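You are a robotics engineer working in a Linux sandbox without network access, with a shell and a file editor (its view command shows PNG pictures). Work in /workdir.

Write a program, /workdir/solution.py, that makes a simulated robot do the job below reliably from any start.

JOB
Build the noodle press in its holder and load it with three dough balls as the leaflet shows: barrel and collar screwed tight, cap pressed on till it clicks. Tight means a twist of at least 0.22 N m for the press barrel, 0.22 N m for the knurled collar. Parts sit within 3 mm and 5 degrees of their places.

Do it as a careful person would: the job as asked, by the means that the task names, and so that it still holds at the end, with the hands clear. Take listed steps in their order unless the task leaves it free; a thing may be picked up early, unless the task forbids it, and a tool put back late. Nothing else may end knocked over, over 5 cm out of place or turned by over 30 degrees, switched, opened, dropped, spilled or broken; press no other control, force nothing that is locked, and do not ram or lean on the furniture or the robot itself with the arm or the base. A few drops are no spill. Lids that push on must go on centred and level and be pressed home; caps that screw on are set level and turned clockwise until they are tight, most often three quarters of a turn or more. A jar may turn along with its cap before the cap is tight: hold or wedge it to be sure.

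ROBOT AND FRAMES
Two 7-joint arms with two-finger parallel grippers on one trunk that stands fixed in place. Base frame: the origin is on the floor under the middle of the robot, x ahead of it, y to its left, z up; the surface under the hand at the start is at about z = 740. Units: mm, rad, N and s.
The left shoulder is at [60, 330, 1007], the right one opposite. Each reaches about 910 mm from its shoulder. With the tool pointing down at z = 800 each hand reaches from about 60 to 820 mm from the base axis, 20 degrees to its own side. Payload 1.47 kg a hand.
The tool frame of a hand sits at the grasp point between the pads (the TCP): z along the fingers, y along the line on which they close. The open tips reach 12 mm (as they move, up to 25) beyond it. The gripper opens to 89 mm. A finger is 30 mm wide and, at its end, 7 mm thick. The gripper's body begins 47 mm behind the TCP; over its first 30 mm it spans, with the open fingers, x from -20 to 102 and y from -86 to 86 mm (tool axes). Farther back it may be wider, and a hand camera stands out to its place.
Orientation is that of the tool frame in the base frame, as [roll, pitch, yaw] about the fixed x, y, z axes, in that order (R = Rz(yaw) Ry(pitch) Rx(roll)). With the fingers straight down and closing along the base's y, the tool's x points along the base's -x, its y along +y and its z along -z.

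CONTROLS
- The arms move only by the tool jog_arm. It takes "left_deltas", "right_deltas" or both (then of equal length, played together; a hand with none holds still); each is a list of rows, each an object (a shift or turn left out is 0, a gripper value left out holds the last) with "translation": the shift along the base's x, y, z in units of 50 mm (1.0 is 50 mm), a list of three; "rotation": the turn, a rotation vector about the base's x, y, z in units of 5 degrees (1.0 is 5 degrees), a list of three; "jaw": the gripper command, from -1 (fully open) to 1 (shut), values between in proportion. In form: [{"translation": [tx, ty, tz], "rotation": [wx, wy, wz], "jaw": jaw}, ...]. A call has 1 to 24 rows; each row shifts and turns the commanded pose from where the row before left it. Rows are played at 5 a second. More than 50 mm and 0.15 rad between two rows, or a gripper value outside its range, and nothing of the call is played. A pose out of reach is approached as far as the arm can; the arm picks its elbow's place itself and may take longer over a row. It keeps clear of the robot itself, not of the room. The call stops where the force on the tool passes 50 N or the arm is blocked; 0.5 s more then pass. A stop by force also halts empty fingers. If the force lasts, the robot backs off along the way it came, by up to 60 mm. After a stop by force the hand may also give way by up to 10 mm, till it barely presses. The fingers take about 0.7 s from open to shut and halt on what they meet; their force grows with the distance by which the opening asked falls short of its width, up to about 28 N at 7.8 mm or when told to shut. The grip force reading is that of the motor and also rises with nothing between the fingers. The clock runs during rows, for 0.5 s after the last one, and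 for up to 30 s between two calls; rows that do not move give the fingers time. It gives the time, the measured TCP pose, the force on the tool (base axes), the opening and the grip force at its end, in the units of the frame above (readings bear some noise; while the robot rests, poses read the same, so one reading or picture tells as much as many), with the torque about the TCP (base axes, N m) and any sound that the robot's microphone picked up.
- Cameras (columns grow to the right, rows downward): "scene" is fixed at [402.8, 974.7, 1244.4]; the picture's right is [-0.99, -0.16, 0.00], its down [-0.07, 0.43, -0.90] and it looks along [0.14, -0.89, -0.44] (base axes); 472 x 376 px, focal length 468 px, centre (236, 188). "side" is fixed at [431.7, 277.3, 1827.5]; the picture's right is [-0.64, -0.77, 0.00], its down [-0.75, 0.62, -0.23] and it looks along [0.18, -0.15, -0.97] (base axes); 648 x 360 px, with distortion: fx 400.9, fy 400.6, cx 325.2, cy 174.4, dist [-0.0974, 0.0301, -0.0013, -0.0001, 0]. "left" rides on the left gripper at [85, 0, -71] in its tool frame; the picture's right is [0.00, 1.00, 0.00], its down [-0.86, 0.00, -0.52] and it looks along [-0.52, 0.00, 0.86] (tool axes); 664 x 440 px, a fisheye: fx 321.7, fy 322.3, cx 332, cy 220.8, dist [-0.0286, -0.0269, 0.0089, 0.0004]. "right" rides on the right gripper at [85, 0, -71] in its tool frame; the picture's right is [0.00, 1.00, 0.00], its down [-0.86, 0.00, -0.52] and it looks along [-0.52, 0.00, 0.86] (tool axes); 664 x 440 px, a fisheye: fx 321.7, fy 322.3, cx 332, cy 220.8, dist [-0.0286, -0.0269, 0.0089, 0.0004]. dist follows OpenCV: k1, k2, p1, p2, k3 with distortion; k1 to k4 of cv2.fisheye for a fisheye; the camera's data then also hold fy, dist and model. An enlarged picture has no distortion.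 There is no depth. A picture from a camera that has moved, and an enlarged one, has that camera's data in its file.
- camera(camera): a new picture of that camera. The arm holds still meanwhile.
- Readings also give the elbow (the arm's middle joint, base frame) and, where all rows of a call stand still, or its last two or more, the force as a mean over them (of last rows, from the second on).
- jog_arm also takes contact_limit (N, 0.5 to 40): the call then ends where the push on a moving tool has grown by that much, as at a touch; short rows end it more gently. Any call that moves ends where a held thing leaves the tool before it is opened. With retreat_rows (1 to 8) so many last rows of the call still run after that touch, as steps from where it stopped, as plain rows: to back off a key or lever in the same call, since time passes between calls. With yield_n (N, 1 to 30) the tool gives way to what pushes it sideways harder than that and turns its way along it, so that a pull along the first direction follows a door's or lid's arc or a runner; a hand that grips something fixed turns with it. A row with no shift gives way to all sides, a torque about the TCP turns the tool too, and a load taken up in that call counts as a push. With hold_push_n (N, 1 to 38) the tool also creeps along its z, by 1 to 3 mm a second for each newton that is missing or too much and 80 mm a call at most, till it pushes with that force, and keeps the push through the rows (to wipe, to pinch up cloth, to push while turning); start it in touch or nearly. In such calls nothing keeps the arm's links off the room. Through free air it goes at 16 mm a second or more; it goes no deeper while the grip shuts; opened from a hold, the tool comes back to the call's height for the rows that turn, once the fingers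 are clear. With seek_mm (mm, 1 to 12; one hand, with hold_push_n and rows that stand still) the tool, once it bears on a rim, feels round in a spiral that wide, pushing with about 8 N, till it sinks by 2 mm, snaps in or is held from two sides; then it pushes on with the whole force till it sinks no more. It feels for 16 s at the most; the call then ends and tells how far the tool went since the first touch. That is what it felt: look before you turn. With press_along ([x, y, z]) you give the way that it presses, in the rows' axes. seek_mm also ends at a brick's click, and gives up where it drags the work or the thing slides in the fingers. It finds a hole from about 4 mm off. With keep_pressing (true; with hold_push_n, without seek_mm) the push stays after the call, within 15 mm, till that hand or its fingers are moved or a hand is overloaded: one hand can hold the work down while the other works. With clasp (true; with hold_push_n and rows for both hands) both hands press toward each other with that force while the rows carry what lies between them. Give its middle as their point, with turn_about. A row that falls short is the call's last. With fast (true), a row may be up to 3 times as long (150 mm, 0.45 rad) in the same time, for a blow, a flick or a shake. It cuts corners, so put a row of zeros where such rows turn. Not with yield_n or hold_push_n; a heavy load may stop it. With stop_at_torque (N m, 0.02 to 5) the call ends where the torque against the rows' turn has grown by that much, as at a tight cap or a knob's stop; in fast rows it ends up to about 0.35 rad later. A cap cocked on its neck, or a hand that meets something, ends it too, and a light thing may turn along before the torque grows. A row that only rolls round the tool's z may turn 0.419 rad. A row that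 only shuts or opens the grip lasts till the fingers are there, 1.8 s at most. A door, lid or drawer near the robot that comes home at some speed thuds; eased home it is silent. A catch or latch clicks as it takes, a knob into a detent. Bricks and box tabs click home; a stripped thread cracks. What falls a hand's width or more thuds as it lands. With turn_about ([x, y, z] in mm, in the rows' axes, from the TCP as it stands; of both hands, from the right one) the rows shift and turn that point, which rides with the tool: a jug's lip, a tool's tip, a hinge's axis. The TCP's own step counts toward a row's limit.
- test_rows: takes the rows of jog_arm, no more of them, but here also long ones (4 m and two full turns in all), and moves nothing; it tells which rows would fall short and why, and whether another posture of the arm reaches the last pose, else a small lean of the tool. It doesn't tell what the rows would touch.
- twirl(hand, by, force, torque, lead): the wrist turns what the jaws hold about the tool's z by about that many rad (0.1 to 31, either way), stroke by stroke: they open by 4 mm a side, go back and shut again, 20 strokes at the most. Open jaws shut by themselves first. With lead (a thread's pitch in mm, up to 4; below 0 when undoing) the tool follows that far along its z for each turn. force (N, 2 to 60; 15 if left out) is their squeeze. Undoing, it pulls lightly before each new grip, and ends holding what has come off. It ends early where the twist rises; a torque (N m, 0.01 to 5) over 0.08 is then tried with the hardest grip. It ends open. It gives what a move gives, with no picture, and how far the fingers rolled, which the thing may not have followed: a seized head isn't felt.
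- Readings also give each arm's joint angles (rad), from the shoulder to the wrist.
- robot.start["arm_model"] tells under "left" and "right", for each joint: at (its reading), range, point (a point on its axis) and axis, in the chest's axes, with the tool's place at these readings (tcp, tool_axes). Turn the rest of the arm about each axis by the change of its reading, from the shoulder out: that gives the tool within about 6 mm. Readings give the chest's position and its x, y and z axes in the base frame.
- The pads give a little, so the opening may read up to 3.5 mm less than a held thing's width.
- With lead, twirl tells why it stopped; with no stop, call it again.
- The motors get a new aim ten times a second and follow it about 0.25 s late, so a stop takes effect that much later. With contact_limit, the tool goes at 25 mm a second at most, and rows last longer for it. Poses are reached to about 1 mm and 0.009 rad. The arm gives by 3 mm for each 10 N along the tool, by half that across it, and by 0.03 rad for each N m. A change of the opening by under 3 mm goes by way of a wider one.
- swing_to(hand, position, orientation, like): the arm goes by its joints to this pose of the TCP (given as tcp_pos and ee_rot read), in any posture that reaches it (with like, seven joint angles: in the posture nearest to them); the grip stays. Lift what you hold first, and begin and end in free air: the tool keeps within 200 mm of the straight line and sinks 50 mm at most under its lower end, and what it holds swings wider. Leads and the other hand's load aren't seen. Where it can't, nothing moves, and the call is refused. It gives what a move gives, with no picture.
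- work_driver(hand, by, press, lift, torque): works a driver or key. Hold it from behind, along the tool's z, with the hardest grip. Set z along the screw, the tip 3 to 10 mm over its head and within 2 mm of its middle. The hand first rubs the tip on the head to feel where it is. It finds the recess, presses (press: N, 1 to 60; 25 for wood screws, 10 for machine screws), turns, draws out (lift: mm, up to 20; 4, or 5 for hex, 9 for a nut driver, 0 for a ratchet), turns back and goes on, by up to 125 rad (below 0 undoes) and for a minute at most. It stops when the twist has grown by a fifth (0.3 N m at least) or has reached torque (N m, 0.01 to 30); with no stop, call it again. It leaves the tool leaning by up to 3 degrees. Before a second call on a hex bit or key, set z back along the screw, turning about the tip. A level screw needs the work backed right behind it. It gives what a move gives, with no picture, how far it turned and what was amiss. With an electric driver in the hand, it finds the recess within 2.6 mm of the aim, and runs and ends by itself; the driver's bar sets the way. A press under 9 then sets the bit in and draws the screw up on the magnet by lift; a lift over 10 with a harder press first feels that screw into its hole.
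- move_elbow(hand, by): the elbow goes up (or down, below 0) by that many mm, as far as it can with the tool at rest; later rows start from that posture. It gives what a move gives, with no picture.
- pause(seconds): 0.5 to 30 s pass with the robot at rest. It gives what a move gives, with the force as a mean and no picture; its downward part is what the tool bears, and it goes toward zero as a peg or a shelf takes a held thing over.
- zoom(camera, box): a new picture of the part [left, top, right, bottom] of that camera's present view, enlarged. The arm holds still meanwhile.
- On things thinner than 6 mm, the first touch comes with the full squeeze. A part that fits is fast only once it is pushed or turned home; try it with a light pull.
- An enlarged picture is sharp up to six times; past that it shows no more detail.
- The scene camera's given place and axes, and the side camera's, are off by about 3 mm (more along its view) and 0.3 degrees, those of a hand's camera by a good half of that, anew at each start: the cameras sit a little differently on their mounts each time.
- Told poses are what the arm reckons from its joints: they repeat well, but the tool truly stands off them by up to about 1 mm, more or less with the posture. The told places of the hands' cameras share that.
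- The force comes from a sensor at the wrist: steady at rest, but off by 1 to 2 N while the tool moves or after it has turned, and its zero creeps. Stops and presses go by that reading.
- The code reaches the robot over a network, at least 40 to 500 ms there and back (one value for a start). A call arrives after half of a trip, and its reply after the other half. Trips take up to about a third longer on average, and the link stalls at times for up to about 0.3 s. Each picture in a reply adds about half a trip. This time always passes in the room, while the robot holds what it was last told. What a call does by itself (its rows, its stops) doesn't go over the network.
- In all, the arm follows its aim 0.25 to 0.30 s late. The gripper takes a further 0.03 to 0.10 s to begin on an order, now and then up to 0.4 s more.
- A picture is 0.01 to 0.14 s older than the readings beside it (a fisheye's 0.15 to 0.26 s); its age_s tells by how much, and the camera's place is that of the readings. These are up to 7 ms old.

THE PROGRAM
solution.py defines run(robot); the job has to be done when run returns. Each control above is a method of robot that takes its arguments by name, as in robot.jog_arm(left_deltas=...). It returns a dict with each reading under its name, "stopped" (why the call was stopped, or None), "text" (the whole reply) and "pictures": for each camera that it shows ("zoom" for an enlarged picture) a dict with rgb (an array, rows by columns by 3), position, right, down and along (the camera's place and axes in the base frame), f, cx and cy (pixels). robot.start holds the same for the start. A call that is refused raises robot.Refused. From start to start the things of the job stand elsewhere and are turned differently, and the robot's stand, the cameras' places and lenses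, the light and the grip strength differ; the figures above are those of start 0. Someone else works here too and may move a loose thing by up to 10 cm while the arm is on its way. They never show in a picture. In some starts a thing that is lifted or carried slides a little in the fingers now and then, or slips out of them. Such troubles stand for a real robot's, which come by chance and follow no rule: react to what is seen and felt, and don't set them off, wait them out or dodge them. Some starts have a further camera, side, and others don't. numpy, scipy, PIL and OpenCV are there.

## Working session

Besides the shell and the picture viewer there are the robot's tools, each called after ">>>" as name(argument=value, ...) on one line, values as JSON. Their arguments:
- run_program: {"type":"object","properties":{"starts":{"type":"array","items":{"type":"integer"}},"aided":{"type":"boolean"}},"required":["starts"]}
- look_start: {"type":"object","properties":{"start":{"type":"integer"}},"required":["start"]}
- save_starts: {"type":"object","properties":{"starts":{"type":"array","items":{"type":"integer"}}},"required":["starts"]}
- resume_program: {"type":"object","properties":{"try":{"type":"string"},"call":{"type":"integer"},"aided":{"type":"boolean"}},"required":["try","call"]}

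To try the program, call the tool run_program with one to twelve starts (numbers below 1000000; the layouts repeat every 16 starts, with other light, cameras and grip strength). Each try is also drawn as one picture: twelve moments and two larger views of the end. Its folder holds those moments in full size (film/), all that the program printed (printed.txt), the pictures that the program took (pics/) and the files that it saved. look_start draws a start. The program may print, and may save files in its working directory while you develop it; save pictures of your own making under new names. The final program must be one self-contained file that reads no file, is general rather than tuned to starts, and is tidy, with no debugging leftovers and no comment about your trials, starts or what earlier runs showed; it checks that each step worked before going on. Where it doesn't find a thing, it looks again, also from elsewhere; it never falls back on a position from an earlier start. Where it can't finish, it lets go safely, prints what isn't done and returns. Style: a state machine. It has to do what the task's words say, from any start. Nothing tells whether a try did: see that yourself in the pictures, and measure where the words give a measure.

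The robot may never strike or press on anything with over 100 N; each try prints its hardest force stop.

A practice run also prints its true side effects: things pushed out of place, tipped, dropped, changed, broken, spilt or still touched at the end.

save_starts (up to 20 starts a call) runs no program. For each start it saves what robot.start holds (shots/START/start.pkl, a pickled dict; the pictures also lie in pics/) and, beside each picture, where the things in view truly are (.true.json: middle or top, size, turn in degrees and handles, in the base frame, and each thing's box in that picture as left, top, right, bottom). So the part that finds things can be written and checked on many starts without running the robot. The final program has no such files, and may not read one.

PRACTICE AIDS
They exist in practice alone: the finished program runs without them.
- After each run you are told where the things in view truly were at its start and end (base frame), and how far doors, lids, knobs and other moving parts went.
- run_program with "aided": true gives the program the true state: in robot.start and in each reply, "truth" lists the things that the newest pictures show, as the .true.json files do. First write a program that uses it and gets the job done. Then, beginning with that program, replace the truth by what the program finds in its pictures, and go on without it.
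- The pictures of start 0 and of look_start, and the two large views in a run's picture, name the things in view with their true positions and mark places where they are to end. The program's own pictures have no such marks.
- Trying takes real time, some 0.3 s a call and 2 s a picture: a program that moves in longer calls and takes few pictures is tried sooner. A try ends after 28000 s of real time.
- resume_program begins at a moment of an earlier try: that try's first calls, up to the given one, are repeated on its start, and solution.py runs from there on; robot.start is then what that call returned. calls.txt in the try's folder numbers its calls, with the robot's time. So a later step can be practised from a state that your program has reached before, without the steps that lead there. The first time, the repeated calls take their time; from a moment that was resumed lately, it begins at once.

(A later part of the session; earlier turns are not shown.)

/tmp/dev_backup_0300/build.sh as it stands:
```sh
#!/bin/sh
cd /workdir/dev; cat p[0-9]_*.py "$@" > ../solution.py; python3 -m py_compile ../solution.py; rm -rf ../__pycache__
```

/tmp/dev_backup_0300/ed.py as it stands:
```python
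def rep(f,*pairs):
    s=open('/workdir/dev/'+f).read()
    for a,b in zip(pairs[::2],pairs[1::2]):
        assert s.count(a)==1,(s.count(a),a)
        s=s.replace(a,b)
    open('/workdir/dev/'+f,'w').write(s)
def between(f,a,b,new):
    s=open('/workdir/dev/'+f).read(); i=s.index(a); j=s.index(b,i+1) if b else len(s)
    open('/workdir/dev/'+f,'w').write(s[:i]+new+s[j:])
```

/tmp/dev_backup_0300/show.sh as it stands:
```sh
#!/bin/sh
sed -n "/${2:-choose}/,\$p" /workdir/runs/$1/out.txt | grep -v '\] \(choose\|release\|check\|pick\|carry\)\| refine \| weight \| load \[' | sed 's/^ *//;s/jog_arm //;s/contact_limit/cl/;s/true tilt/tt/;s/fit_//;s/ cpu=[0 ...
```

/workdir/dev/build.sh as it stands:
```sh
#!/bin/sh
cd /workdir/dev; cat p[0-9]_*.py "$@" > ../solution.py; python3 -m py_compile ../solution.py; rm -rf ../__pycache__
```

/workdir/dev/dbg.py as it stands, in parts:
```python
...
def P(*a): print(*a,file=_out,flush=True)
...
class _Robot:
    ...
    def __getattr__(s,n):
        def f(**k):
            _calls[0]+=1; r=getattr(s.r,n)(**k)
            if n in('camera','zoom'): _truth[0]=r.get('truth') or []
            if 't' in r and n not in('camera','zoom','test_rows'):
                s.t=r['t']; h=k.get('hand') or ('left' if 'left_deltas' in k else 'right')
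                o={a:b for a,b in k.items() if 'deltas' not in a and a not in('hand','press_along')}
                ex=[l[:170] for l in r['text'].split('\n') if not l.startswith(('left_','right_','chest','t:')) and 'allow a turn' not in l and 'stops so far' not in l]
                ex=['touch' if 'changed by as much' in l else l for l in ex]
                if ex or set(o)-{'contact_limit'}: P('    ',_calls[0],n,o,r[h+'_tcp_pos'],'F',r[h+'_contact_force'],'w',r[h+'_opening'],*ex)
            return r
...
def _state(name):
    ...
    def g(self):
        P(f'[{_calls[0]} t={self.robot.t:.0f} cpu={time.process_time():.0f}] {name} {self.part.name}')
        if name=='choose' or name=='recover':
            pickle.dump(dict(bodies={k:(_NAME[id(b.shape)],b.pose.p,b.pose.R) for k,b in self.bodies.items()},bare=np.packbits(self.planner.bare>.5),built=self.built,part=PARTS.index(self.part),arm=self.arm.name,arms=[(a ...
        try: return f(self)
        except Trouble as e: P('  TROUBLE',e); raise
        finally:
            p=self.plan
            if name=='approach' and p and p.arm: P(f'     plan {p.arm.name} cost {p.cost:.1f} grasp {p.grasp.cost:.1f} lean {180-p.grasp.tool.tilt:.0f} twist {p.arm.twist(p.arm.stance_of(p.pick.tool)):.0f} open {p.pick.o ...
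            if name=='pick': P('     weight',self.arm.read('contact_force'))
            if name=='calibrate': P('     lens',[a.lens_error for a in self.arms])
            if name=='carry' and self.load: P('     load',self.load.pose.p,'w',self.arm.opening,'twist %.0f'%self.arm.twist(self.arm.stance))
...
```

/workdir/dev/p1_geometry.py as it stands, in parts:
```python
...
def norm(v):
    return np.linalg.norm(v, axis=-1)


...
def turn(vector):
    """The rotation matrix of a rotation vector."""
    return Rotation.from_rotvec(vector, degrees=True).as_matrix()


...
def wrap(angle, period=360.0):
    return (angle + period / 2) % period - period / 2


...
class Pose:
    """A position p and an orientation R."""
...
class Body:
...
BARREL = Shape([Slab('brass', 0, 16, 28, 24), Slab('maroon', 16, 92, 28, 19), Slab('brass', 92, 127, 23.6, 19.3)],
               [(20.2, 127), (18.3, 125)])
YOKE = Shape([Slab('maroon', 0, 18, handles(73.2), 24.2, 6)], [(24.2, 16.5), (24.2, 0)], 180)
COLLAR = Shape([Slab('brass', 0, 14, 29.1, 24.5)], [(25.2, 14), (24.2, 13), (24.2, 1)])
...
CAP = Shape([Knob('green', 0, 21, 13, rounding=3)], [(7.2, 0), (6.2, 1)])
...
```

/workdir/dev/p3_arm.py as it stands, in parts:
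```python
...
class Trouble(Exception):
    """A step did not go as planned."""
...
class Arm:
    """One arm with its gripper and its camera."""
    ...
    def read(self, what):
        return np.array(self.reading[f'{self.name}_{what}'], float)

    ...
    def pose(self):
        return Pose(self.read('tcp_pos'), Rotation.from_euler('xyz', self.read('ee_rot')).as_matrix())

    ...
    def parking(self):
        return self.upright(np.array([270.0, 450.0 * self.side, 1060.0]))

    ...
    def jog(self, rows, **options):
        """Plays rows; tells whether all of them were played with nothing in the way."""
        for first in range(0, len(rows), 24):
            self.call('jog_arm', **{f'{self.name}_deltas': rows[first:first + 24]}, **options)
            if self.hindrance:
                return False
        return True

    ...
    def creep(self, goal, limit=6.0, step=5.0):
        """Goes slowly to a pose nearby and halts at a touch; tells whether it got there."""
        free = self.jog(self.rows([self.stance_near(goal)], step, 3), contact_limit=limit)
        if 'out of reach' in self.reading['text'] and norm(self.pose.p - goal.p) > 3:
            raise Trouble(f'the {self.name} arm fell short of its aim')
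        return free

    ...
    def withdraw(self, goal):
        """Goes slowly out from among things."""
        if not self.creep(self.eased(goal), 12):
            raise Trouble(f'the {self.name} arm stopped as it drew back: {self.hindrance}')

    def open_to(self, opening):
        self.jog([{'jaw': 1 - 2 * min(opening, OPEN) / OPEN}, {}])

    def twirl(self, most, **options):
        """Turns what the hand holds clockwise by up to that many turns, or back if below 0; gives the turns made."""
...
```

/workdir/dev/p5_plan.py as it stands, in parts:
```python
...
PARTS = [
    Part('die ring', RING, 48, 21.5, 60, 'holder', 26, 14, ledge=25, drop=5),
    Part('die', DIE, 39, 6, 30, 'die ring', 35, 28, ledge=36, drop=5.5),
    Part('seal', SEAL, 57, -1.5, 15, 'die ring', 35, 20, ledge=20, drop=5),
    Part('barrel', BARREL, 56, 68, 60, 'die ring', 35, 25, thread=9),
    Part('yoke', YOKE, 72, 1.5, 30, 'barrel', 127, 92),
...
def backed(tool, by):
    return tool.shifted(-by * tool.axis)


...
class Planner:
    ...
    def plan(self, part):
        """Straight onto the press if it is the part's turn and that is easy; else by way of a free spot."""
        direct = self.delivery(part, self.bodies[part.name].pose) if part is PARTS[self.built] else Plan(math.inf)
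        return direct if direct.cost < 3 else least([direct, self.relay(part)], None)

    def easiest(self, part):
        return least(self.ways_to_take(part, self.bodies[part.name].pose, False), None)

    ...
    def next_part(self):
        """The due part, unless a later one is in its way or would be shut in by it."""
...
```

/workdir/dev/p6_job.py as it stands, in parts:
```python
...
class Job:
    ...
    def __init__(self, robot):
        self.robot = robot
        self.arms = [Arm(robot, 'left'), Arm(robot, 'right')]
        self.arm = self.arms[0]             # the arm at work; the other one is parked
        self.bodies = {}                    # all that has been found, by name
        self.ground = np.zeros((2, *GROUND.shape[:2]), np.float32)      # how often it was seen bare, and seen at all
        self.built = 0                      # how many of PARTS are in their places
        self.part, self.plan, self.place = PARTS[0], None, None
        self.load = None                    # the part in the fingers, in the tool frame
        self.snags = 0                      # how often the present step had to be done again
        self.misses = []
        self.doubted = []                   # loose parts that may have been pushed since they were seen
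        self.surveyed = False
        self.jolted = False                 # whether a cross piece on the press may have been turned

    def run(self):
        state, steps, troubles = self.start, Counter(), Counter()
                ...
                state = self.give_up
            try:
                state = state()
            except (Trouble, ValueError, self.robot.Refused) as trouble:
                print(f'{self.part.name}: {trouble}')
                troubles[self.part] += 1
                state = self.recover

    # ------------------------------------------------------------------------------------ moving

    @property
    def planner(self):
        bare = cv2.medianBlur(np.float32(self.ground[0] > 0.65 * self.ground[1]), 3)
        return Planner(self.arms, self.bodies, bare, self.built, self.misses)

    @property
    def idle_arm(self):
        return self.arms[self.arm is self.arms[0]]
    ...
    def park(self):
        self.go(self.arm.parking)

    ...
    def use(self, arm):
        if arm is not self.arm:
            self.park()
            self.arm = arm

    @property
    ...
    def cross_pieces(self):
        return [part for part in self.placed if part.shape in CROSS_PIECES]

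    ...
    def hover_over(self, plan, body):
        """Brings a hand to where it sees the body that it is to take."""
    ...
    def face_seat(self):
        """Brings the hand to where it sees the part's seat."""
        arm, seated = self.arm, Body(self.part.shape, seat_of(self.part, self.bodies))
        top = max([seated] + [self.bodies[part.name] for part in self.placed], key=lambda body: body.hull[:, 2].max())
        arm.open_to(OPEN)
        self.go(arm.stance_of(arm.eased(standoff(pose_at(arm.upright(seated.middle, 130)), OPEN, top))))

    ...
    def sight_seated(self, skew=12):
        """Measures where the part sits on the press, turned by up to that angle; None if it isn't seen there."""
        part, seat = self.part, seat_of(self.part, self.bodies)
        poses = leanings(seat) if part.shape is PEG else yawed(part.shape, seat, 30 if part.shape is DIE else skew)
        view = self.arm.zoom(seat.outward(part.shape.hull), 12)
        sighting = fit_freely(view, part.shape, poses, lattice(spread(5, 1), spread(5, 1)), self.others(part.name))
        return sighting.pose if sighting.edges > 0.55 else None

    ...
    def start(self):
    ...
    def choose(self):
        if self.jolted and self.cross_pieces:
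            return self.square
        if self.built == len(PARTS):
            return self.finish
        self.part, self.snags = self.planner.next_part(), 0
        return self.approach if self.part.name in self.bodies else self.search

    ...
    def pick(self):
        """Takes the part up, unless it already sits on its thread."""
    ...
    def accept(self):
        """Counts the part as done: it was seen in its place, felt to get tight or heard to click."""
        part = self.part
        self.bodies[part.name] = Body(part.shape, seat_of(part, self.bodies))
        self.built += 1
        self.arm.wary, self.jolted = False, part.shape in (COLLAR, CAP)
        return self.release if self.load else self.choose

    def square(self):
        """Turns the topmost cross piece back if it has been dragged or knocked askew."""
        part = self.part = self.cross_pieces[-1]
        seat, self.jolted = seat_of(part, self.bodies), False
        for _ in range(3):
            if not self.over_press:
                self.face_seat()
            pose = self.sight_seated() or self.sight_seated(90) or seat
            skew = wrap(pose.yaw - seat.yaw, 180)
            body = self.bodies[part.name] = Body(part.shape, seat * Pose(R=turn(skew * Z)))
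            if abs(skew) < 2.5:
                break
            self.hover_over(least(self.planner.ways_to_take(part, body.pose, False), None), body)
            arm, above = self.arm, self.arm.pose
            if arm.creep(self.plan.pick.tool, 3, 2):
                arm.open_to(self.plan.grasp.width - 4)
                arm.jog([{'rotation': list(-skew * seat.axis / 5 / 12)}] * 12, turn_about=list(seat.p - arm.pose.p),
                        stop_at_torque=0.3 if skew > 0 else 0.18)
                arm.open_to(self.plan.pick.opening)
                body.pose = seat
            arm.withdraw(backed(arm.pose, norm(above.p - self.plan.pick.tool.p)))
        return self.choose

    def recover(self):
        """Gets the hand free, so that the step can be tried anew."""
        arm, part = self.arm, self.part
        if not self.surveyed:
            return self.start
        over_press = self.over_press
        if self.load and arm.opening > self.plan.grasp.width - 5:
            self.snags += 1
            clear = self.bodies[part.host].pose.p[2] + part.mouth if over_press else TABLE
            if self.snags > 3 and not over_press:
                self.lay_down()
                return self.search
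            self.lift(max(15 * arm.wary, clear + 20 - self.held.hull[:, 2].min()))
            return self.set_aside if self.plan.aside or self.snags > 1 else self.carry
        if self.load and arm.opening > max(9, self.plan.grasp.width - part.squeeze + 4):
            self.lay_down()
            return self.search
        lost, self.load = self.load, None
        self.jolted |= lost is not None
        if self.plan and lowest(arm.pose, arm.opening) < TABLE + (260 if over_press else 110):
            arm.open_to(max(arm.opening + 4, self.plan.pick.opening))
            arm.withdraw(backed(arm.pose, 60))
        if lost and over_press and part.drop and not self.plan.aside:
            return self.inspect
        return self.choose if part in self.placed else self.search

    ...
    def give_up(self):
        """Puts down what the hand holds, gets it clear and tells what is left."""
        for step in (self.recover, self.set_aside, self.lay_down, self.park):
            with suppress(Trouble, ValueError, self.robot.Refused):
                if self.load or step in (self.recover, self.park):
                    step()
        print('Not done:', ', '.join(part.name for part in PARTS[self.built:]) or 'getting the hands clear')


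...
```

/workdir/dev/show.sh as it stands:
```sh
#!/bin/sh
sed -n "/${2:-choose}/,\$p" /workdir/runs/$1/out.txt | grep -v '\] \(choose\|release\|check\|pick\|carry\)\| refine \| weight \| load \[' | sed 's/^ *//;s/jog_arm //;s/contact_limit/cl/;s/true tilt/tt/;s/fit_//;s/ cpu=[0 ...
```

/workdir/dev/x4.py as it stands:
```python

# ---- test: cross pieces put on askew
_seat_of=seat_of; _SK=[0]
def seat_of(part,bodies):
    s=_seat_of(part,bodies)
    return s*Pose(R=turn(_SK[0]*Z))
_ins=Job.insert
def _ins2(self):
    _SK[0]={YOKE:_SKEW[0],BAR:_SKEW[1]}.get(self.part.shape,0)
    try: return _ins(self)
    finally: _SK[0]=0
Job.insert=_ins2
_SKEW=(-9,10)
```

```bash
cd /workdir; for r in 031_start14 032_start16 032_start20 026_start12 036_start42 022_start7 032_start22; do echo == $r; ./dev/show.sh $r "square collar" 260 | sed '/approach/,$d' | sed "s/'turn_about': \[[^]]*\], //"; done; grep -A3 "^ *162 " runs/037_start42/out.txt | head -1 | cut -c150-
```

```text
== 031_start14
[245 t=729] square collar
#59 freely YOKE [644.0 -30.1 879.2] tilt 0.9 yaw 84.9 e 0.75 c 0.83 err [-1.0 0.9 -0.8] tt 0 yaw -95.0
252 {'stop_at_torque': 0.18} [645.1, -29.8, 890.0] F [-0.1, -0.2, 0.0] w 72.0 stopped in row 9 (right hand): the torque grew by the amount asked
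#60 freely YOKE [645.6 -31.7 878.5] tilt 0.5 yaw 87.3 e 0.81 c 0.86 err [ 0.6 -1.7 -1.5] tt 0 yaw -93.0
261 {'stop_at_torque': 0.18} [645.3, -29.6, 889.9] F [0.1, -0.1, 0.0] w 72.0 stopped in row 4 (right hand): the torque grew by the amount asked
== 032_start16
[255 t=668] square collar
#66 freely YOKE [644.9 119.7 880.1] tilt 2.1 yaw 84.2 e 0.78 c 0.80 err [-0.1 -0.3 0.1] tt 0 yaw -96.0
262 {'stop_at_torque': 0.18} [645.3, 120.4, 888.7] F [0.0, -0.7, 0.3] w 72.2 stopped in row 11 (left hand): the torque grew by the amount asked
#67 freely YOKE [645.4 121.6 879.3] tilt 0.4 yaw 88.4 e 0.85 c 0.87 err [ 0.4 1.6 -0.7] tt 0 yaw -92.0
== 032_start20
[272 t=703] square collar
#65 freely YOKE [645.2 69.8 878.5] tilt 7.8 yaw 85.3 e 0.76 c 0.71 err [ 0.2 0.8 -1.5] tt 0 yaw -95.0
279 {'stop_at_torque': 0.18} [645.4, 69.7, 889.3] F [-0.1, 0.0, 0.3] w 72.0 stopped in row 10 (left hand): the torque grew by the amount asked
#66 freely YOKE [645.8 69.9 879.4] tilt 0.4 yaw 87.8 e 0.83 c 0.84 err [ 0.8 -0.1 -0.6] tt 0 yaw -92.0
== 026_start12
[248 t=679] square collar
#71 freely YOKE [594.2 -29.3 878.9] tilt 1.2 yaw 85.6 e 0.82 c 0.85 err [-0.8 0.7 -1.1] tt 0 yaw -95.0
256 {'stop_at_torque': 0.18} [594.3, -29.6, 890.3] F [1.8, 0.0, -0.4] w 72.0 stopped in row 6 (right hand): the torque grew by the amount asked
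#72 freely YOKE [594.5 -29.6 879.0] tilt 0.5 yaw 86.7 e 0.76 c 0.84 err [ 0.5 0.4 -1.0] tt 0 yaw -93.0
265 {'stop_at_torque': 0.18} [594.8, -31.2, 889.7] F [0.3, -0.5, -0.1] w 72.0 stopped in row 8 (right hand): the torque grew by the amount asked
== 036_start42
[283 t=724] square collar
#66 freely YOKE [595.3 21.4 880.1] tilt 6.6 yaw 87.0 e 0.77 c 0.66 err [-0.7 1.4 0.1] tt 0 yaw -93.0
291 {'stop_at_torque': 0.18} [595.4, 20.5, 888.5] F [-1.4, 0.3, -0.2] w 72.0 stopped in row 4 (right hand): the torque grew by the amount asked
#67 freely YOKE [595.1 19.4 879.0] tilt 0.9 yaw 87.1 e 0.78 c 0.77 err [-0.9 -0.6 -1.0] tt 0 yaw -93.0
300 {'stop_at_torque': 0.18} [595.1, 20.0, 890.1] F [0.3, 0.0, -0.3] w 72.0 stopped in row 8 (right hand): the torque grew by the amount asked
#68 freely YOKE [594.9 19.9 879.1] tilt 0.6 yaw 88.3 e 0.79 c 0.77 err [-0.1 -0.1 -0.9] tt 0 yaw -92.0
== 022_start7
[240 t=588] square collar
#67 freely YOKE [595.1 119.7 879.0] tilt 2.3 yaw 95.2 e 0.72 c 0.77 err [ 0.1 -0.3 -1.0] tt 0 yaw 95.0
247 {'stop_at_torque': 0.1} [595.4, 118.7, 889.8] F [0.2, -0.1, 0.1] w 72.0 stopped in row 3 (left hand): the torque grew by the amount asked
#68 freely YOKE [594.6 119.1 879.1] tilt 0.3 yaw 94.7 e 0.84 c 0.79 err [-0.4 -0.9 -0.9] tt 0 yaw 95.0
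256 {'stop_at_torque': 0.1} [595.3, 119.0, 890.0] F [-0.3, 0.4, -0.1] w 72.0 stopped in row 3 (left hand): the torque grew by the amount asked
== 032_start22
[303 t=805] square collar
#86 freely YOKE [645.2 121.0 878.9] tilt 5.3 yaw 92.6 e 0.81 c 0.79 err [ 0.2 1.0 -1.1] tt 0 yaw -87.0
310 {'stop_at_torque': 0.3} [645.5, 119.2, 889.9] F [0.2, 0.0, -0.1] w 72.0
#87 freely YOKE [645.2 120.4 879.2] tilt 0.4 yaw 89.6 e 0.87 c 0.83 err [ 0.2 0.4 -0.8] tt 0 yaw -90.0
 0.18} [595.2, 19.6, 890.3] F [0.5, -0.8, 0.3] w 72.0 stopped in row 3 (right hand): the torque grew by the amount asked; the commanded pose is now the measured one
```

```bash
cd /workdir/dev; grep -n "twirl\|accept barrel\|accept collar" ../runs/036_start45/out.txt ../runs/032_start16/out.txt | sed "s/{.*}//" | cut -c1-200; cat > x5.py <<'E'

def run(robot):
    robot.start=robot.pause(seconds=0.5)
    name=min(('left','right'),key=lambda n:robot.start[n+'_tcp_pos'][2])
    arm=Arm(robot,name)
    def truth():
        t=robot.camera(camera='scene')['truth']
        return {x['name'].split()[-1]:x['yaw'] for x in t if x['name'].split()[-1] in('collar','barrel','yoke','ring')}
    print('open',arm.read('moment'),truth())
    arm.open_to(0); y0=arm.pose.yaw
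    def sweep(step,n,most):
        out=[]
        for i in range(n):
            arm.jog([{'rotation':[0,0,step/5]},{}])
            m=arm.read('moment')[2]; out.append('%.1f:%.2f'%(wrap(arm.pose.yaw-y0),m))
            if abs(m)>most and m*step<0 or arm.heard: break
        print(step,*out,arm.heard,truth()); arm.heard=''
    sweep(1,16,2)
    sweep(-1,50,0.7)
    sweep(1,30,2)
    sweep(-1.5,60,1.5)
    sweep(1.5,30,2)
E
./build.sh x5.py
```

```text
../runs/036_start45/out.txt:94:     144 twirl  [595.4, 120.1, 873.6] F [0.3, 0.2, -0.8] w 70.3 fingers rolled: 6.283 strokes: 4
../runs/036_start45/out.txt:95:     145 twirl  [594.8, 120.6, 871.1] F [0.3, 0.2, -0.4] w 70.3 fingers rolled: 6.283 strokes: 4
../runs/036_start45/out.txt:96:     146 twirl  [594.8, 120.7, 869.1] F [0.5, -0.1, -0.2] w 70.0 fingers rolled: 6.283 strokes: 4
../runs/036_start45/out.txt:97:     147 twirl  [594.9, 120.5, 868.9] F [0.3, -0.4, -0.3] w 70.0 fingers rolled: 0.175 strokes: 2 stopped: the twist at the wrist rose to the torque asked for
../runs/036_start45/out.txt:98:[147 t=376 cpu=39] accept barrel
../runs/036_start45/out.txt:157:     228 twirl  [595.2, 119.4, 917.9] F [-0.2, -0.3, 0.3] w 72.3 fingers rolled: 6.283 strokes: 4
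../runs/036_start45/out.txt:158:     229 twirl  [594.6, 120.4, 915.6] F [0.1, -0.2, 0.1] w 72.3 fingers rolled: 6.283 strokes: 4
../runs/036_start45/out.txt:159:     230 twirl  [594.9, 120.1, 912.7] F [-0.2, -0.3, 0.2] w 72.3 fingers rolled: 6.283 strokes: 4
../runs/036_start45/out.txt:160:     231 twirl  [594.9, 120.1, 912.9] F [0.2, -0.4, 0.2] w 72.3 fingers rolled: 0.175 strokes: 2 stopped: the twist at the wrist rose to the torque asked for
../runs/036_start45/out.txt:161:[231 t=652 cpu=74] accept collar
../runs/032_start16/out.txt:102:     148 twirl  [645.1, 120.0, 873.1] F [0.0, -0.1, -0.1] w 69.6 fingers rolled: 6.283 strokes: 4
../runs/032_start16/out.txt:103:     149 twirl  [644.8, 120.1, 870.2] F [0.1, -0.5, 0.1] w 69.6 fingers rolled: 6.283 strokes: 4
../runs/032_start16/out.txt:104:     150 twirl  [644.2, 120.4, 868.6] F [0.2, -0.5, -0.4] w 69.6 fingers rolled: 6.283 strokes: 4
../runs/032_start16/out.txt:105:     151 twirl  [644.5, 120.4, 868.4] F [-0.1, -0.1, 0.1] w 69.2 fingers rolled: 0.192 strokes: 2 stopped: the twist at the wrist rose to the torque asked for
../runs/032_start16/out.txt:107:[154 t=360 cpu=41] accept barrel
../runs/032_start16/out.txt:167:     249 twirl  [645.3, 120.0, 918.0] F [-0.1, 0.4, 0.0] w 72.2 fingers rolled: 6.283 strokes: 4
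../runs/032_start16/out.txt:168:     250 twirl  [644.7, 120.6, 915.6] F [-0.1, 0.5, 0.1] w 72.2 fingers rolled: 6.283 strokes: 4
../runs/032_start16/out.txt:169:     251 twirl  [644.6, 120.4, 913.3] F [0.0, 0.3, 0.1] w 72.5 fingers rolled: 6.283 strokes: 4
../runs/032_start16/out.txt:170:     252 twirl  [644.4, 120.2, 913.2] F [0.1, 0.0, 0.0] w 71.8 fingers rolled: 0.628 strokes: 2 stopped: the twist at the wrist rose to the torque asked for
../runs/032_start16/out.txt:172:[255 t=668 cpu=72] accept collar
```

>>> resume_program(try="036_start45", call=147, aided=true)

```text
start 45: the program ran to its end; ended at 621 s after 195 calls; force stops 0; side effects: np barrel is still touched; picture: runs/038_start45/film.png
truly, at the start (base frame, mm): six-sided die ring middle [533.0, 371.0, 757.0], turned -23.0 degrees; seven-hole die middle [673.0, 465.0, 747.0], turned 3.0 degrees; rubber seal middle [618.0, 350.0, 749.0], turned 90.0 degrees; dark handle yoke middle [726.0, 266.0, 749.0], turned -89.0 degrees; stiff dough ball middle [382.0, -90.0, 754.0], turned 40.0 degrees; stiff dough ball middle [565.0, -90.0, 754.0], turned 111.0 degrees; stiff dough ball middle [383.0, 2.0, 754.0], turned 149.0 degrees; plunger peg middle [632.0, -151.0, 792.0], turned -6.0 degrees; pale plunger bar middle [734.0, -64.0, 748.0], turned -94.0 degrees; press barrel middle [370.0, 77.0, 803.0], turned -63.0 degrees; knurled collar middle [461.0, 153.0, 747.0], turned -65.0 degrees; plunger cap middle [625.0, -42.0, 750.0], turned -97.0 degrees; purple lined steaming tray middle [580.0, -395.0, 765.0], turned -96.0 degrees; white noodle nest middle [745.0, -316.0, 749.0], turned -150.0 degrees
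truly, at the end (base frame, mm): six-sided die ring middle [595.0, 120.0, 771.0], turned -28.0 degrees; seven-hole die middle [595.0, 120.0, 789.0], turned -86.0 degrees; rubber seal middle [594.0, 120.0, 776.0], turned 168.0 degrees; dark handle yoke middle [726.0, 266.0, 749.0], turned -89.0 degrees; stiff dough ball middle [382.0, -90.0, 754.0], turned 40.0 degrees; stiff dough ball middle [565.0, -90.0, 754.0], turned 111.0 degrees; stiff dough ball middle [383.0, 2.0, 754.0], turned 149.0 degrees; plunger peg middle [632.0, -151.0, 792.0], turned -6.0 degrees; pale plunger bar middle [734.0, -64.0, 748.0], turned -94.0 degrees; press barrel middle [595.0, 120.0, 842.0], turned -69.0 degrees; knurled collar middle [461.0, 153.0, 747.0], turned -65.0 degrees; plunger cap middle [625.0, -42.0, 750.0], turned -97.0 degrees; press leaflet middle [902.0, 195.0, 873.0], turned -94.0 degrees; purple lined steaming tray middle [580.0, -395.0, 765.0], turned -96.0 degrees
open [ 0.08  0.08 -0.02] {'ring': -29.0, 'yoke': -89.0, 'barrel': -71.0, 'collar': -65.0}
1 0.9:-0.09 1.9:-0.11 2.8:-0.08 4.0:-0.10 4.8:-0.13 5.5:-0.25 6.3:-0.44 6.9:-0.55 8.6:-0.35 9.5:-0.33 10.7:-0.25 11.8:-0.17 12.7:-0.04 14.1:-0.03 15.1:-0.07 16.1:0.03  {'ring': -28.0, 'yoke': -89.0, 'barrel': -60.0, 'collar': -65.0}
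-1 15.1:0.03 14.3:0.05 13.3:0.05 12.4:0.04 11.3:0.05 10.3:0.00 9.3:-0.01 8.5:0.08 7.3:0.15 6.6:0.21 5.3:0.26 4.8:0.28 3.8:0.35 3.0:0.42 2.0:0.52 1.2:0.60 0.1:0.57 -0.7:0.59 -1.8:0.55 -2.9:0.56 -4.1:0.57 -4.9:0.45 -5.8:0.50 -7.1:0.43 -8.0:0.38 -9.0:0.43 -10.3:0.36 -11.3:0.33 -12.2:0.34 -13.3:0.26 -14.3:0.26 -15.6:0.23 -16.3:0.21 -17.6:0.11 -18.4:0.11 -19.8:0.09 -20.6:0.07 -21.9:0.06 -22.4:0.33 -23.1:0.45 -23.6:0.58 -24.8:0.53 -26.0:0.58 -26.8:0.58 -27.9:0.57 -28.9:0.49 -29.9:0.50 -31.3:0.39 -32.1:0.39 -33.0:0.39  {'ring': -32.0, 'yoke': -89.0, 'barrel': -76.0, 'collar': -65.0}
1 -33.0:0.03 -32.1:-0.04 -31.2:-0.07 -30.3:-0.04 -29.3:-0.07 -28.3:-0.29 -27.4:-0.29 -26.2:-0.23 -25.3:-0.23 -24.5:-0.24 -22.9:-0.11 -22.0:-0.09 -21.1:-0.10 -20.3:-0.08 -19.3:-0.24 -18.6:-0.40 -17.8:-0.62 -16.9:-0.63 -15.8:-0.51 -15.1:-0.60 -13.9:-0.57 -12.8:-0.58 -12.0:-0.44 -10.9:-0.45 -9.7:-0.43 -8.8:-0.40 -7.4:-0.43 -6.5:-0.34 -5.5:-0.33 -4.5:-0.31  {'ring': -28.0, 'yoke': -89.0, 'barrel': -69.0, 'collar': -65.0}
-1.5 -5.2:0.06 -6.8:0.03 -8.3:0.06 -9.2:0.35 -10.8:0.32 -12.4:0.25 -14.0:0.22 -15.7:0.19 -17.0:0.13 -18.6:0.09 -20.4:-0.02 -21.3:0.34 -22.5:0.52 -23.9:0.53 -25.1:0.56 -26.9:0.54 -28.4:0.47 -30.1:0.41 -31.5:0.39 -33.2:0.37 -34.7:0.31 -36.3:0.22 -37.9:0.21 -39.6:0.20 -41.2:0.09 -42.6:0.07 -44.0:0.06 -45.1:0.38 -46.2:0.53 -47.9:0.55 -49.5:0.55 -50.8:0.45 -52.4:0.44 -54.2:0.41 -55.6:0.40 -57.6:0.30 -59.0:0.31 -60.5:0.26 -62.0:0.21 -63.6:0.08 -65.1:0.05 -66.8:0.07 -68.0:0.16 -68.9:0.49 -70.4:0.53 -72.0:0.52 -73.2:0.51 -75.3:0.40 -76.6:0.43 -78.0:0.30 -79.5:0.37 -81.3:0.29 -82.9:0.26 -84.4:0.26 -86.2:0.16 -87.5:0.08 -89.0:0.08 -90.6:0.07 -91.6:0.38 -92.8:0.58  {'ring': -32.0, 'yoke': -89.0, 'barrel': -76.0, 'collar': -65.0}
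1.5 -92.6:-0.10 -91.0:-0.09 -89.5:-0.07 -88.1:-0.03 -87.2:-0.35 -86.1:-0.60 -84.4:-0.59 -82.9:-0.58 -81.4:-0.56 -79.9:-0.51 -78.5:-0.42 -76.4:-0.39 -74.9:-0.34 -73.3:-0.33 -71.9:-0.31 -70.4:-0.25 -68.9:-0.24 -67.3:-0.08 -65.6:-0.09 -64.1:-0.07 -63.2:-0.30 -62.1:-0.56 -60.5:-0.56 -58.8:-0.58 -57.6:-0.55 -55.6:-0.41 -54.3:-0.40 -52.8:-0.37 -51.3:-0.37 -49.7:-0.29  {'ring': -28.0, 'yoke': -89.0, 'barrel': -69.0, 'collar': -65.0}
```

>>> resume_program(try="036_start45", call=231, aided=true)

```text
start 45: the program ran to its end; ended at 858 s after 165 calls; force stops 0; side effects: np collar is still touched; picture: runs/039_start45/film.png
truly, at the start (base frame, mm): six-sided die ring middle [533.0, 371.0, 757.0], turned -23.0 degrees; seven-hole die middle [673.0, 465.0, 747.0], turned 3.0 degrees; rubber seal middle [618.0, 350.0, 749.0], turned 90.0 degrees; dark handle yoke middle [726.0, 266.0, 749.0], turned -89.0 degrees; stiff dough ball middle [382.0, -90.0, 754.0], turned 40.0 degrees; stiff dough ball middle [565.0, -90.0, 754.0], turned 111.0 degrees; stiff dough ball middle [383.0, 2.0, 754.0], turned 149.0 degrees; plunger peg middle [632.0, -151.0, 792.0], turned -6.0 degrees; pale plunger bar middle [734.0, -64.0, 748.0], turned -94.0 degrees; press barrel middle [370.0, 77.0, 803.0], turned -63.0 degrees; knurled collar middle [461.0, 153.0, 747.0], turned -65.0 degrees; plunger cap middle [625.0, -42.0, 750.0], turned -97.0 degrees; purple lined steaming tray middle [580.0, -395.0, 765.0], turned -96.0 degrees; white noodle nest middle [745.0, -316.0, 749.0], turned -150.0 degrees
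truly, at the end (base frame, mm): six-sided die ring middle [595.0, 120.0, 772.0], turned -28.0 degrees; rubber seal middle [594.0, 120.0, 776.0], turned 168.0 degrees; dark handle yoke middle [595.0, 120.0, 880.0], turned -92.0 degrees; stiff dough ball middle [382.0, -90.0, 754.0], turned 40.0 degrees; stiff dough ball middle [450.0, -39.0, 754.0], turned 111.0 degrees; stiff dough ball middle [383.0, 2.0, 754.0], turned 149.0 degrees; plunger peg middle [632.0, -151.0, 792.0], turned -6.0 degrees; pale plunger bar middle [734.0, -64.0, 748.0], turned -94.0 degrees; press barrel middle [595.0, 120.0, 842.0], turned -71.0 degrees; knurled collar middle [595.0, 120.0, 896.0], turned 13.0 degrees; plunger cap middle [450.0, 40.0, 750.0], turned -67.0 degrees; press leaflet middle [902.0, 195.0, 873.0], turned -94.0 degrees; purple lined steaming tray middle [580.0, -395.0, 765.0], turned -96.0 degrees
open [0.02 0.02 0.01] {'ring': -29.0, 'yoke': -92.0, 'barrel': -71.0, 'collar': 14.0}
1 0.9:-0.09 1.7:-0.13 2.5:-0.11 3.8:-0.09 4.5:-0.16 5.5:-0.37 6.3:-0.44 7.1:-0.44 8.5:-0.29 9.6:-0.23 10.6:-0.17 11.7:-0.14 12.6:-0.12 13.9:-0.07 14.8:-0.06 15.7:-0.02  {'ring': -28.0, 'yoke': -82.0, 'barrel': -61.0, 'collar': 25.0}
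-1 15.4:0.08 14.2:0.12 13.3:0.08 12.2:0.13 11.2:0.10 10.4:0.10 9.2:0.08 8.3:0.06 7.3:0.17 6.6:0.15 5.3:0.20 4.8:0.28 3.8:0.38 3.0:0.44 1.9:0.41 1.1:0.56 -0.1:0.60 -0.7:0.70 -1.7:0.67 -2.4:0.79  {'ring': -32.0, 'yoke': -97.0, 'barrel': -75.0, 'collar': 9.0}
1 -2.8:0.28 -2.5:-0.11 -1.1:-0.07 -0.3:-0.08 0.6:-0.03 1.8:-0.20 2.2:-0.38 3.3:-0.37 4.2:-0.45 4.9:-0.53 6.3:-0.47 7.4:-0.31 8.7:-0.17 9.5:-0.14 10.6:-0.11 11.8:-0.09 12.7:-0.09 13.6:-0.06 14.9:-0.05 15.9:0.00 16.8:-0.04 17.8:0.00 18.7:-0.02 19.7:0.00 20.8:-0.03 21.8:0.01 22.7:-0.03 24.0:-0.02 25.0:-0.02 25.9:-0.01  {'ring': -28.0, 'yoke': -71.0, 'barrel': -50.0, 'collar': 35.0}
-1.5 24.3:0.02 23.0:0.03 21.5:0.02 19.9:0.03 18.4:0.02 17.1:0.02 15.5:0.03 14.1:0.06 12.6:0.05 11.1:0.07 9.6:0.10 8.3:0.15 6.8:0.12 5.4:0.18 4.1:0.27 2.5:0.38 1.1:0.45 0.0:0.59 -1.2:0.75 -2.8:0.66 -4.5:0.65 -6.1:0.55 -7.8:0.56 -9.0:0.53 -10.5:0.47 -12.0:0.43 -13.7:0.40 -15.2:0.35 -16.8:0.33 -18.3:0.32 -19.9:0.26 -21.7:0.15 -23.0:0.14 -24.6:0.23 -25.8:0.41 -27.0:0.58 -28.5:0.62 -30.0:0.63 -31.4:0.58 -33.3:0.48 -34.5:0.49 -36.2:0.42 -37.7:0.41 -39.2:0.39 -41.0:0.32 -42.5:0.29 -44.3:0.25 -45.5:0.16 -47.5:0.14 -48.7:0.18 -49.6:0.31 -50.9:0.53 -52.3:0.62 -53.8:0.64 -55.4:0.62 -57.3:0.55 -58.8:0.48 -60.3:0.44 -61.8:0.42 -63.2:0.38  {'ring': -32.0, 'yoke': -100.0, 'barrel': -78.0, 'collar': 4.0}
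1.5 -62.6:-0.03 -61.1:-0.03 -59.8:-0.20 -58.7:-0.25 -57.2:-0.32 -55.5:-0.31 -53.8:-0.30 -52.4:-0.28 -50.8:-0.18 -49.1:-0.08 -47.8:-0.10 -46.6:-0.35 -45.4:-0.43 -44.3:-0.53 -42.6:-0.57 -40.9:-0.55 -39.8:-0.56 -38.1:-0.50 -36.3:-0.45 -35.0:-0.42 -33.1:-0.40 -31.6:-0.35 -30.0:-0.33 -28.4:-0.31 -27.3:-0.26 -25.4:-0.22 -23.7:-0.12 -22.4:-0.11 -21.1:-0.24 -19.7:-0.42  {'ring': -28.0, 'yoke': -92.0, 'barrel': -71.0, 'collar': 13.0}
```

```bash
cd /workdir; grep -h -A1 "torque asked for" runs/03[1256]*/out.txt -H | grep -v '^--' | paste - - | sed 's/runs.//;s/.out.txt: */ /;s/twirl.*rolled://;s/strokes.*\] //' | sort -k3 -n | awk '{printf "%s; ", $0}'; cd dev; python3 - <<'E'
s=open('x5.py').read()
s=s[:s.index("    sweep(1,16,2)")]+"""    print('grip',arm.read('gripper_force'))
    sweep(-1,10,0.55)
    arm.open_to(72); print(truth())
"""
open('x6.py','w').write(s)
s=s.replace("sweep(-1,10,0.55)","sweep(0.7,22,2)")
open('x7.py','w').write(s)
E
./build.sh x7.py
```

```text
032_start19 183  0.017 release barrel; 032_start19 251  0.017 release collar; 032_start20 161  0.017 release barrel; 032_start22 198  0.017 release barrel; 035_start30 225  0.017 accept barrel; 036_start39 158  0.017 accept barrel; 036_start40 151  0.017 accept barrel; 036_start43 158  0.017 accept barrel; 036_start43 250  0.017 accept collar; 031_start14 150  0.035 release barrel; 032_start1 166  0.035 release barrel; 032_start18 148  0.035 release barrel; 032_start5 158  0.035 release barrel; 035_start27 226  0.035 accept barrel; 035_start29 229  0.035 accept barrel; 036_start41 259  0.035 accept collar; 036_start42 192  0.035 accept barrel; 036_start44 267  0.122 accept collar; 036_start41 167  0.14 accept barrel; 031_start14 242  0.175 release collar; 032_start15 148  0.175 release barrel; 032_start20 269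  0.175 release collar; 032_start5 223  0.175 release collar; 035_start28 215  0.175 accept barrel; 035_start28 364  0.175 accept collar; 035_start30 357  0.175 accept collar; 036_start39 236  0.175 accept collar; 036_start45 147  0.175 accept barrel; 036_start45 231  0.175 accept collar; 032_start1 249  0.192 release collar; 032_start15 232  0.192 release collar; 032_start16 151  0.192 release barrel; 035_start29 364  0.192 accept collar; 036_start42 280  0.192 accept collar; 032_start22 300  0.279 release collar; 036_start40 239  0.297 accept collar; 032_start18 192  0.349 release collar; 036_start44 199  0.384 accept barrel; 032_start16 252  0.628 release collar; 
```

>>> resume_program(try="036_start42", call=192, aided=true)

```text
start 42: the program ran to its end; ended at 374 s after 29 calls; force stops 0; side effects: none; picture: runs/040_start42/film.png
truly, at the start (base frame, mm): six-sided die ring middle [483.0, 177.0, 757.0], turned 10.0 degrees; seven-hole die middle [543.0, 303.0, 747.0], turned 56.0 degrees; rubber seal middle [624.0, 283.0, 752.0], turned 97.0 degrees; dark handle yoke middle [744.0, 197.0, 749.0], turned -93.0 degrees; stiff dough ball middle [334.0, -218.0, 754.0], turned 97.0 degrees; stiff dough ball middle [531.0, -157.0, 762.0], turned 72.0 degrees; stiff dough ball middle [618.0, -195.0, 754.0], turned 159.0 degrees; plunger peg middle [464.0, -169.0, 792.0], turned -76.0 degrees; pale plunger bar middle [738.0, -183.0, 748.0], turned 91.0 degrees; press barrel middle [630.0, 140.0, 803.0], turned 39.0 degrees; knurled collar middle [449.0, -20.0, 747.0], turned 144.0 degrees; plunger cap middle [581.0, -105.0, 750.0], turned -66.0 degrees
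truly, at the end (base frame, mm): six-sided die ring middle [595.0, 19.0, 771.0], turned -30.0 degrees; seven-hole die middle [595.0, 20.0, 789.0], turned 91.0 degrees; rubber seal middle [548.0, 22.0, 761.0], turned 31.0 degrees; dark handle yoke middle [744.0, 197.0, 749.0], turned -93.0 degrees; stiff dough ball middle [334.0, -218.0, 754.0], turned 97.0 degrees; stiff dough ball middle [531.0, -157.0, 762.0], turned 72.0 degrees; stiff dough ball middle [618.0, -195.0, 754.0], turned 159.0 degrees; plunger peg middle [464.0, -169.0, 792.0], turned -76.0 degrees; pale plunger bar middle [738.0, -183.0, 748.0], turned 91.0 degrees; press barrel middle [628.0, 130.0, 803.0], turned 47.0 degrees; knurled collar middle [449.0, -20.0, 747.0], turned 144.0 degrees; plunger cap middle [581.0, -105.0, 750.0], turned -66.0 degrees; press leaflet middle [916.0, 135.0, 873.0], turned -91.0 degrees; purple lined steaming tray middle [580.0, -495.0, 765.0], turned -96.0 degrees
open [-0.03 -0.01  0.  ] {'ring': -30.0, 'yoke': -93.0, 'barrel': 47.0, 'collar': 144.0}
grip 17.6
0.7 1.0:0.00 1.5:0.00 2.3:0.00 3.1:0.00 3.5:0.00 4.5:0.00 5.0:0.00 5.8:0.00 6.3:0.00 7.3:0.00 7.8:0.00 8.7:-0.01 9.1:0.00 10.1:0.00 10.6:0.00 11.4:0.00 12.1:0.00 12.6:0.00 13.4:0.00 14.2:0.00 14.7:0.00 15.5:0.00  {'ring': -30.0, 'yoke': -93.0, 'barrel': 47.0, 'collar': 144.0}
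{'ring': -30.0, 'yoke': -93.0, 'barrel': 47.0, 'collar': 144.0}
```

>>> resume_program(try="036_start43", call=158, aided=true)

```text
start 43: the program ran to its end; ended at 374 s after 29 calls; force stops 0; side effects: none; picture: runs/041_start43/film.png
truly, at the start (base frame, mm): six-sided die ring middle [403.0, 126.0, 757.0], turned -87.0 degrees; seven-hole die middle [520.0, 351.0, 747.0], turned -158.0 degrees; rubber seal middle [611.0, 247.0, 742.0], turned 78.0 degrees; dark handle yoke middle [731.0, 273.0, 749.0], turned -94.0 degrees; stiff dough ball middle [368.0, -20.0, 754.0], turned -63.0 degrees; stiff dough ball middle [608.0, -266.0, 754.0], turned -35.0 degrees; stiff dough ball middle [514.0, -300.0, 754.0], turned 44.0 degrees; plunger peg middle [494.0, 69.0, 792.0], turned -19.0 degrees; pale plunger bar middle [713.0, -83.0, 748.0], turned -94.0 degrees; press barrel middle [428.0, 212.0, 803.0], turned 108.0 degrees; knurled collar middle [621.0, -142.0, 747.0], turned 72.0 degrees; plunger cap middle [628.0, -27.0, 750.0], turned 172.0 degrees; purple lined steaming tray middle [580.0, -445.0, 765.0], turned -96.0 degrees; white noodle nest middle [745.0, -366.0, 749.0], turned -150.0 degrees
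truly, at the end (base frame, mm): six-sided die ring middle [595.0, 70.0, 771.0], turned -88.0 degrees; seven-hole die middle [595.0, 70.0, 789.0], turned -88.0 degrees; rubber seal middle [595.0, 70.0, 776.0], turned 171.0 degrees; dark handle yoke middle [731.0, 273.0, 749.0], turned -94.0 degrees; stiff dough ball middle [368.0, -20.0, 754.0], turned -63.0 degrees; stiff dough ball middle [608.0, -266.0, 754.0], turned -35.0 degrees; stiff dough ball middle [514.0, -300.0, 754.0], turned 44.0 degrees; plunger peg middle [494.0, 69.0, 792.0], turned -19.0 degrees; pale plunger bar middle [713.0, -83.0, 748.0], turned -94.0 degrees; press barrel middle [595.0, 70.0, 842.0], turned 109.0 degrees; knurled collar middle [621.0, -142.0, 747.0], turned 72.0 degrees; plunger cap middle [628.0, -27.0, 750.0], turned 172.0 degrees; press leaflet middle [908.0, -6.0, 873.0], turned -93.0 degrees; purple lined steaming tray middle [580.0, -445.0, 765.0], turned -96.0 degrees
open [-0.05  0.03 -0.01] {'ring': -90.0, 'yoke': -94.0, 'barrel': 98.0, 'collar': 72.0}
grip 27.2
0.7 0.4:-0.07 1.0:-0.04 1.9:-0.07 2.5:-0.07 3.0:-0.11 4.0:-0.09 4.4:-0.08 5.3:-0.10 5.9:-0.08 6.5:-0.27 7.0:-0.30 7.3:-0.40 8.1:-0.47 8.8:-0.45 9.8:-0.38 10.3:-0.32 11.4:-0.25 12.2:-0.18 12.9:-0.17 13.7:-0.11 14.2:-0.12 15.1:-0.08  {'ring': -88.0, 'yoke': -94.0, 'barrel': 109.0, 'collar': 72.0}
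{'ring': -88.0, 'yoke': -94.0, 'barrel': 109.0, 'collar': 72.0}
```

>>> resume_program(try="036_start43", call=250, aided=true)

```text
start 43: the program ran to its end; ended at 675 s after 29 calls; force stops 0; side effects: none; picture: runs/042_start43/film.png
truly, at the start (base frame, mm): six-sided die ring middle [403.0, 126.0, 757.0], turned -87.0 degrees; seven-hole die middle [520.0, 351.0, 747.0], turned -158.0 degrees; rubber seal middle [611.0, 247.0, 742.0], turned 78.0 degrees; dark handle yoke middle [731.0, 273.0, 749.0], turned -94.0 degrees; stiff dough ball middle [368.0, -20.0, 754.0], turned -63.0 degrees; stiff dough ball middle [608.0, -266.0, 754.0], turned -35.0 degrees; stiff dough ball middle [514.0, -300.0, 754.0], turned 44.0 degrees; plunger peg middle [494.0, 69.0, 792.0], turned -19.0 degrees; pale plunger bar middle [713.0, -83.0, 748.0], turned -94.0 degrees; press barrel middle [428.0, 212.0, 803.0], turned 108.0 degrees; knurled collar middle [621.0, -142.0, 747.0], turned 72.0 degrees; plunger cap middle [628.0, -27.0, 750.0], turned 172.0 degrees; purple lined steaming tray middle [580.0, -445.0, 765.0], turned -96.0 degrees; white noodle nest middle [745.0, -366.0, 749.0], turned -150.0 degrees
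truly, at the end (base frame, mm): six-sided die ring middle [595.0, 70.0, 771.0], turned -88.0 degrees; rubber seal middle [595.0, 70.0, 776.0], turned 170.0 degrees; dark handle yoke middle [596.0, 70.0, 880.0], turned -88.0 degrees; stiff dough ball middle [368.0, -20.0, 754.0], turned -63.0 degrees; stiff dough ball middle [608.0, -266.0, 754.0], turned -35.0 degrees; stiff dough ball middle [514.0, -300.0, 754.0], turned 44.0 degrees; plunger peg middle [494.0, 69.0, 792.0], turned -19.0 degrees; pale plunger bar middle [713.0, -83.0, 748.0], turned -94.0 degrees; press barrel middle [595.0, 70.0, 842.0], turned 102.0 degrees; knurled collar middle [595.0, 70.0, 896.0], turned -85.0 degrees; plunger cap middle [449.0, -41.0, 750.0], turned -174.0 degrees; press leaflet middle [908.0, -6.0, 873.0], turned -93.0 degrees; purple lined steaming tray middle [580.0, -445.0, 765.0], turned -96.0 degrees
open [-0.05  0.02  0.  ] {'ring': -88.0, 'yoke': -89.0, 'barrel': 101.0, 'collar': -100.0}
grip 27.5
0.7 0.2:-0.21 0.8:-0.37 1.5:-0.32 2.4:-0.24 3.1:-0.17 3.9:-0.11 4.9:-0.04 5.6:-0.02 6.2:-0.03 7.2:-0.02 7.6:-0.02 8.3:-0.04 9.3:-0.02 9.7:-0.03 10.3:-0.03 11.3:-0.02 11.8:-0.04 12.6:-0.02 13.3:-0.03 13.9:-0.04 14.6:-0.05 15.3:-0.04  {'ring': -88.0, 'yoke': -88.0, 'barrel': 102.0, 'collar': -85.0}
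{'ring': -88.0, 'yoke': -88.0, 'barrel': 102.0, 'collar': -85.0}
```

```bash
cd /workdir/dev; python3 - <<'E'
from ed import rep,between
between('p6_job.py',"    def square(self):","    def recover(self):",'''    def square(self):
        """Turns the topmost cross piece back if it has been dragged or knocked askew, too gently to undo a thread."""
        part = self.part = self.cross_pieces[-1]
        seat, self.jolted = seat_of(part, self.bodies), False
        if not self.over_press:
            self.face_seat()
        pose = self.sight_seated() or self.sight_seated(90)
        if not pose:
            raise Trouble('it is not seen in its place')
        skew = wrap(pose.yaw - seat.yaw, 180)
        body = self.bodies[part.name] = Body(part.shape, seat * Pose(R=turn(skew * Z)))
        if abs(skew) < (4 if self.snags else 2.5):
            return self.choose
        self.snags += 1
        if self.snags > 3:
            raise Trouble(f'it stays {abs(skew):.0f} degrees askew')
        self.hover_over(self.planner.easiest(part), body)
        arm, above = self.arm, self.arm.pose
        if arm.creep(self.plan.pick.tool, 3, 2):
            arm.open_to(self.plan.grasp.width - 4)
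            arm.jog([{'rotation': list(-skew * seat.axis / 5 / 24)}] * 24, turn_about=list(seat.p - arm.pose.p),
                    stop_at_torque=0.3 if skew > 0 else 0.18)
            arm.open_to(self.plan.pick.opening)
        arm.withdraw(backed(arm.pose, norm(above.p - self.plan.pick.tool.p)))
        return self.square

''')
rep('p6_job.py',"""        if self.jolted and self.cross_pieces:
            return self.square
        if self.built == len(PARTS):
            return self.finish
        self.part, self.snags = self.planner.next_part(), 0
""","""        self.snags = 0
        if self.jolted and self.cross_pieces:
            return self.square
        if self.built == len(PARTS):
            return self.finish
        self.part = self.planner.next_part()
""","part.shape in (COLLAR, CAP)","part.shape in (YOKE, COLLAR, CAP)",
"""        self.park()
        print('The press is built and loaded.')
""","""        self.park()
        self.report()
""","""        print('Not done:', ', '.join(part.name for part in PARTS[self.built:]) or 'getting the hands clear')
""","""        self.report()
""","""    # ------------------------------------------------------------------------------------ moving
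""","""    def report(self):
        left = [f'fitting the {part.name}' for part in PARTS[self.built:]]
        left += [f'squaring the {part.name}' for part in self.cross_pieces
                 if abs(wrap(self.bodies[part.name].pose.yaw - self.bodies['holder'].pose.yaw, 180)) > 5]
        left += [f'parking the {arm.name} arm' for arm in self.arms if norm(arm.pose.p - arm.parking[:3]) > 20]
        print(f'Not done: {", ".join(left)}.' if left else 'The press is built and loaded.')

    # ------------------------------------------------------------------------------------ moving
""")
rep('dbg.py',"P('     weight',self.arm.read('contact_force'))","P('     weight',self.arm.read('contact_force'),'grip',self.arm.read('gripper_force'))","a not in('hand','press_along')","a not in('hand','press_along','turn_about')")
E
sed -i 's/_SKEW=(-9,10)/_SKEW=(-9,-10)/' x4.py; ./build.sh dbg.py x4.py
```

```text
(no output)
```

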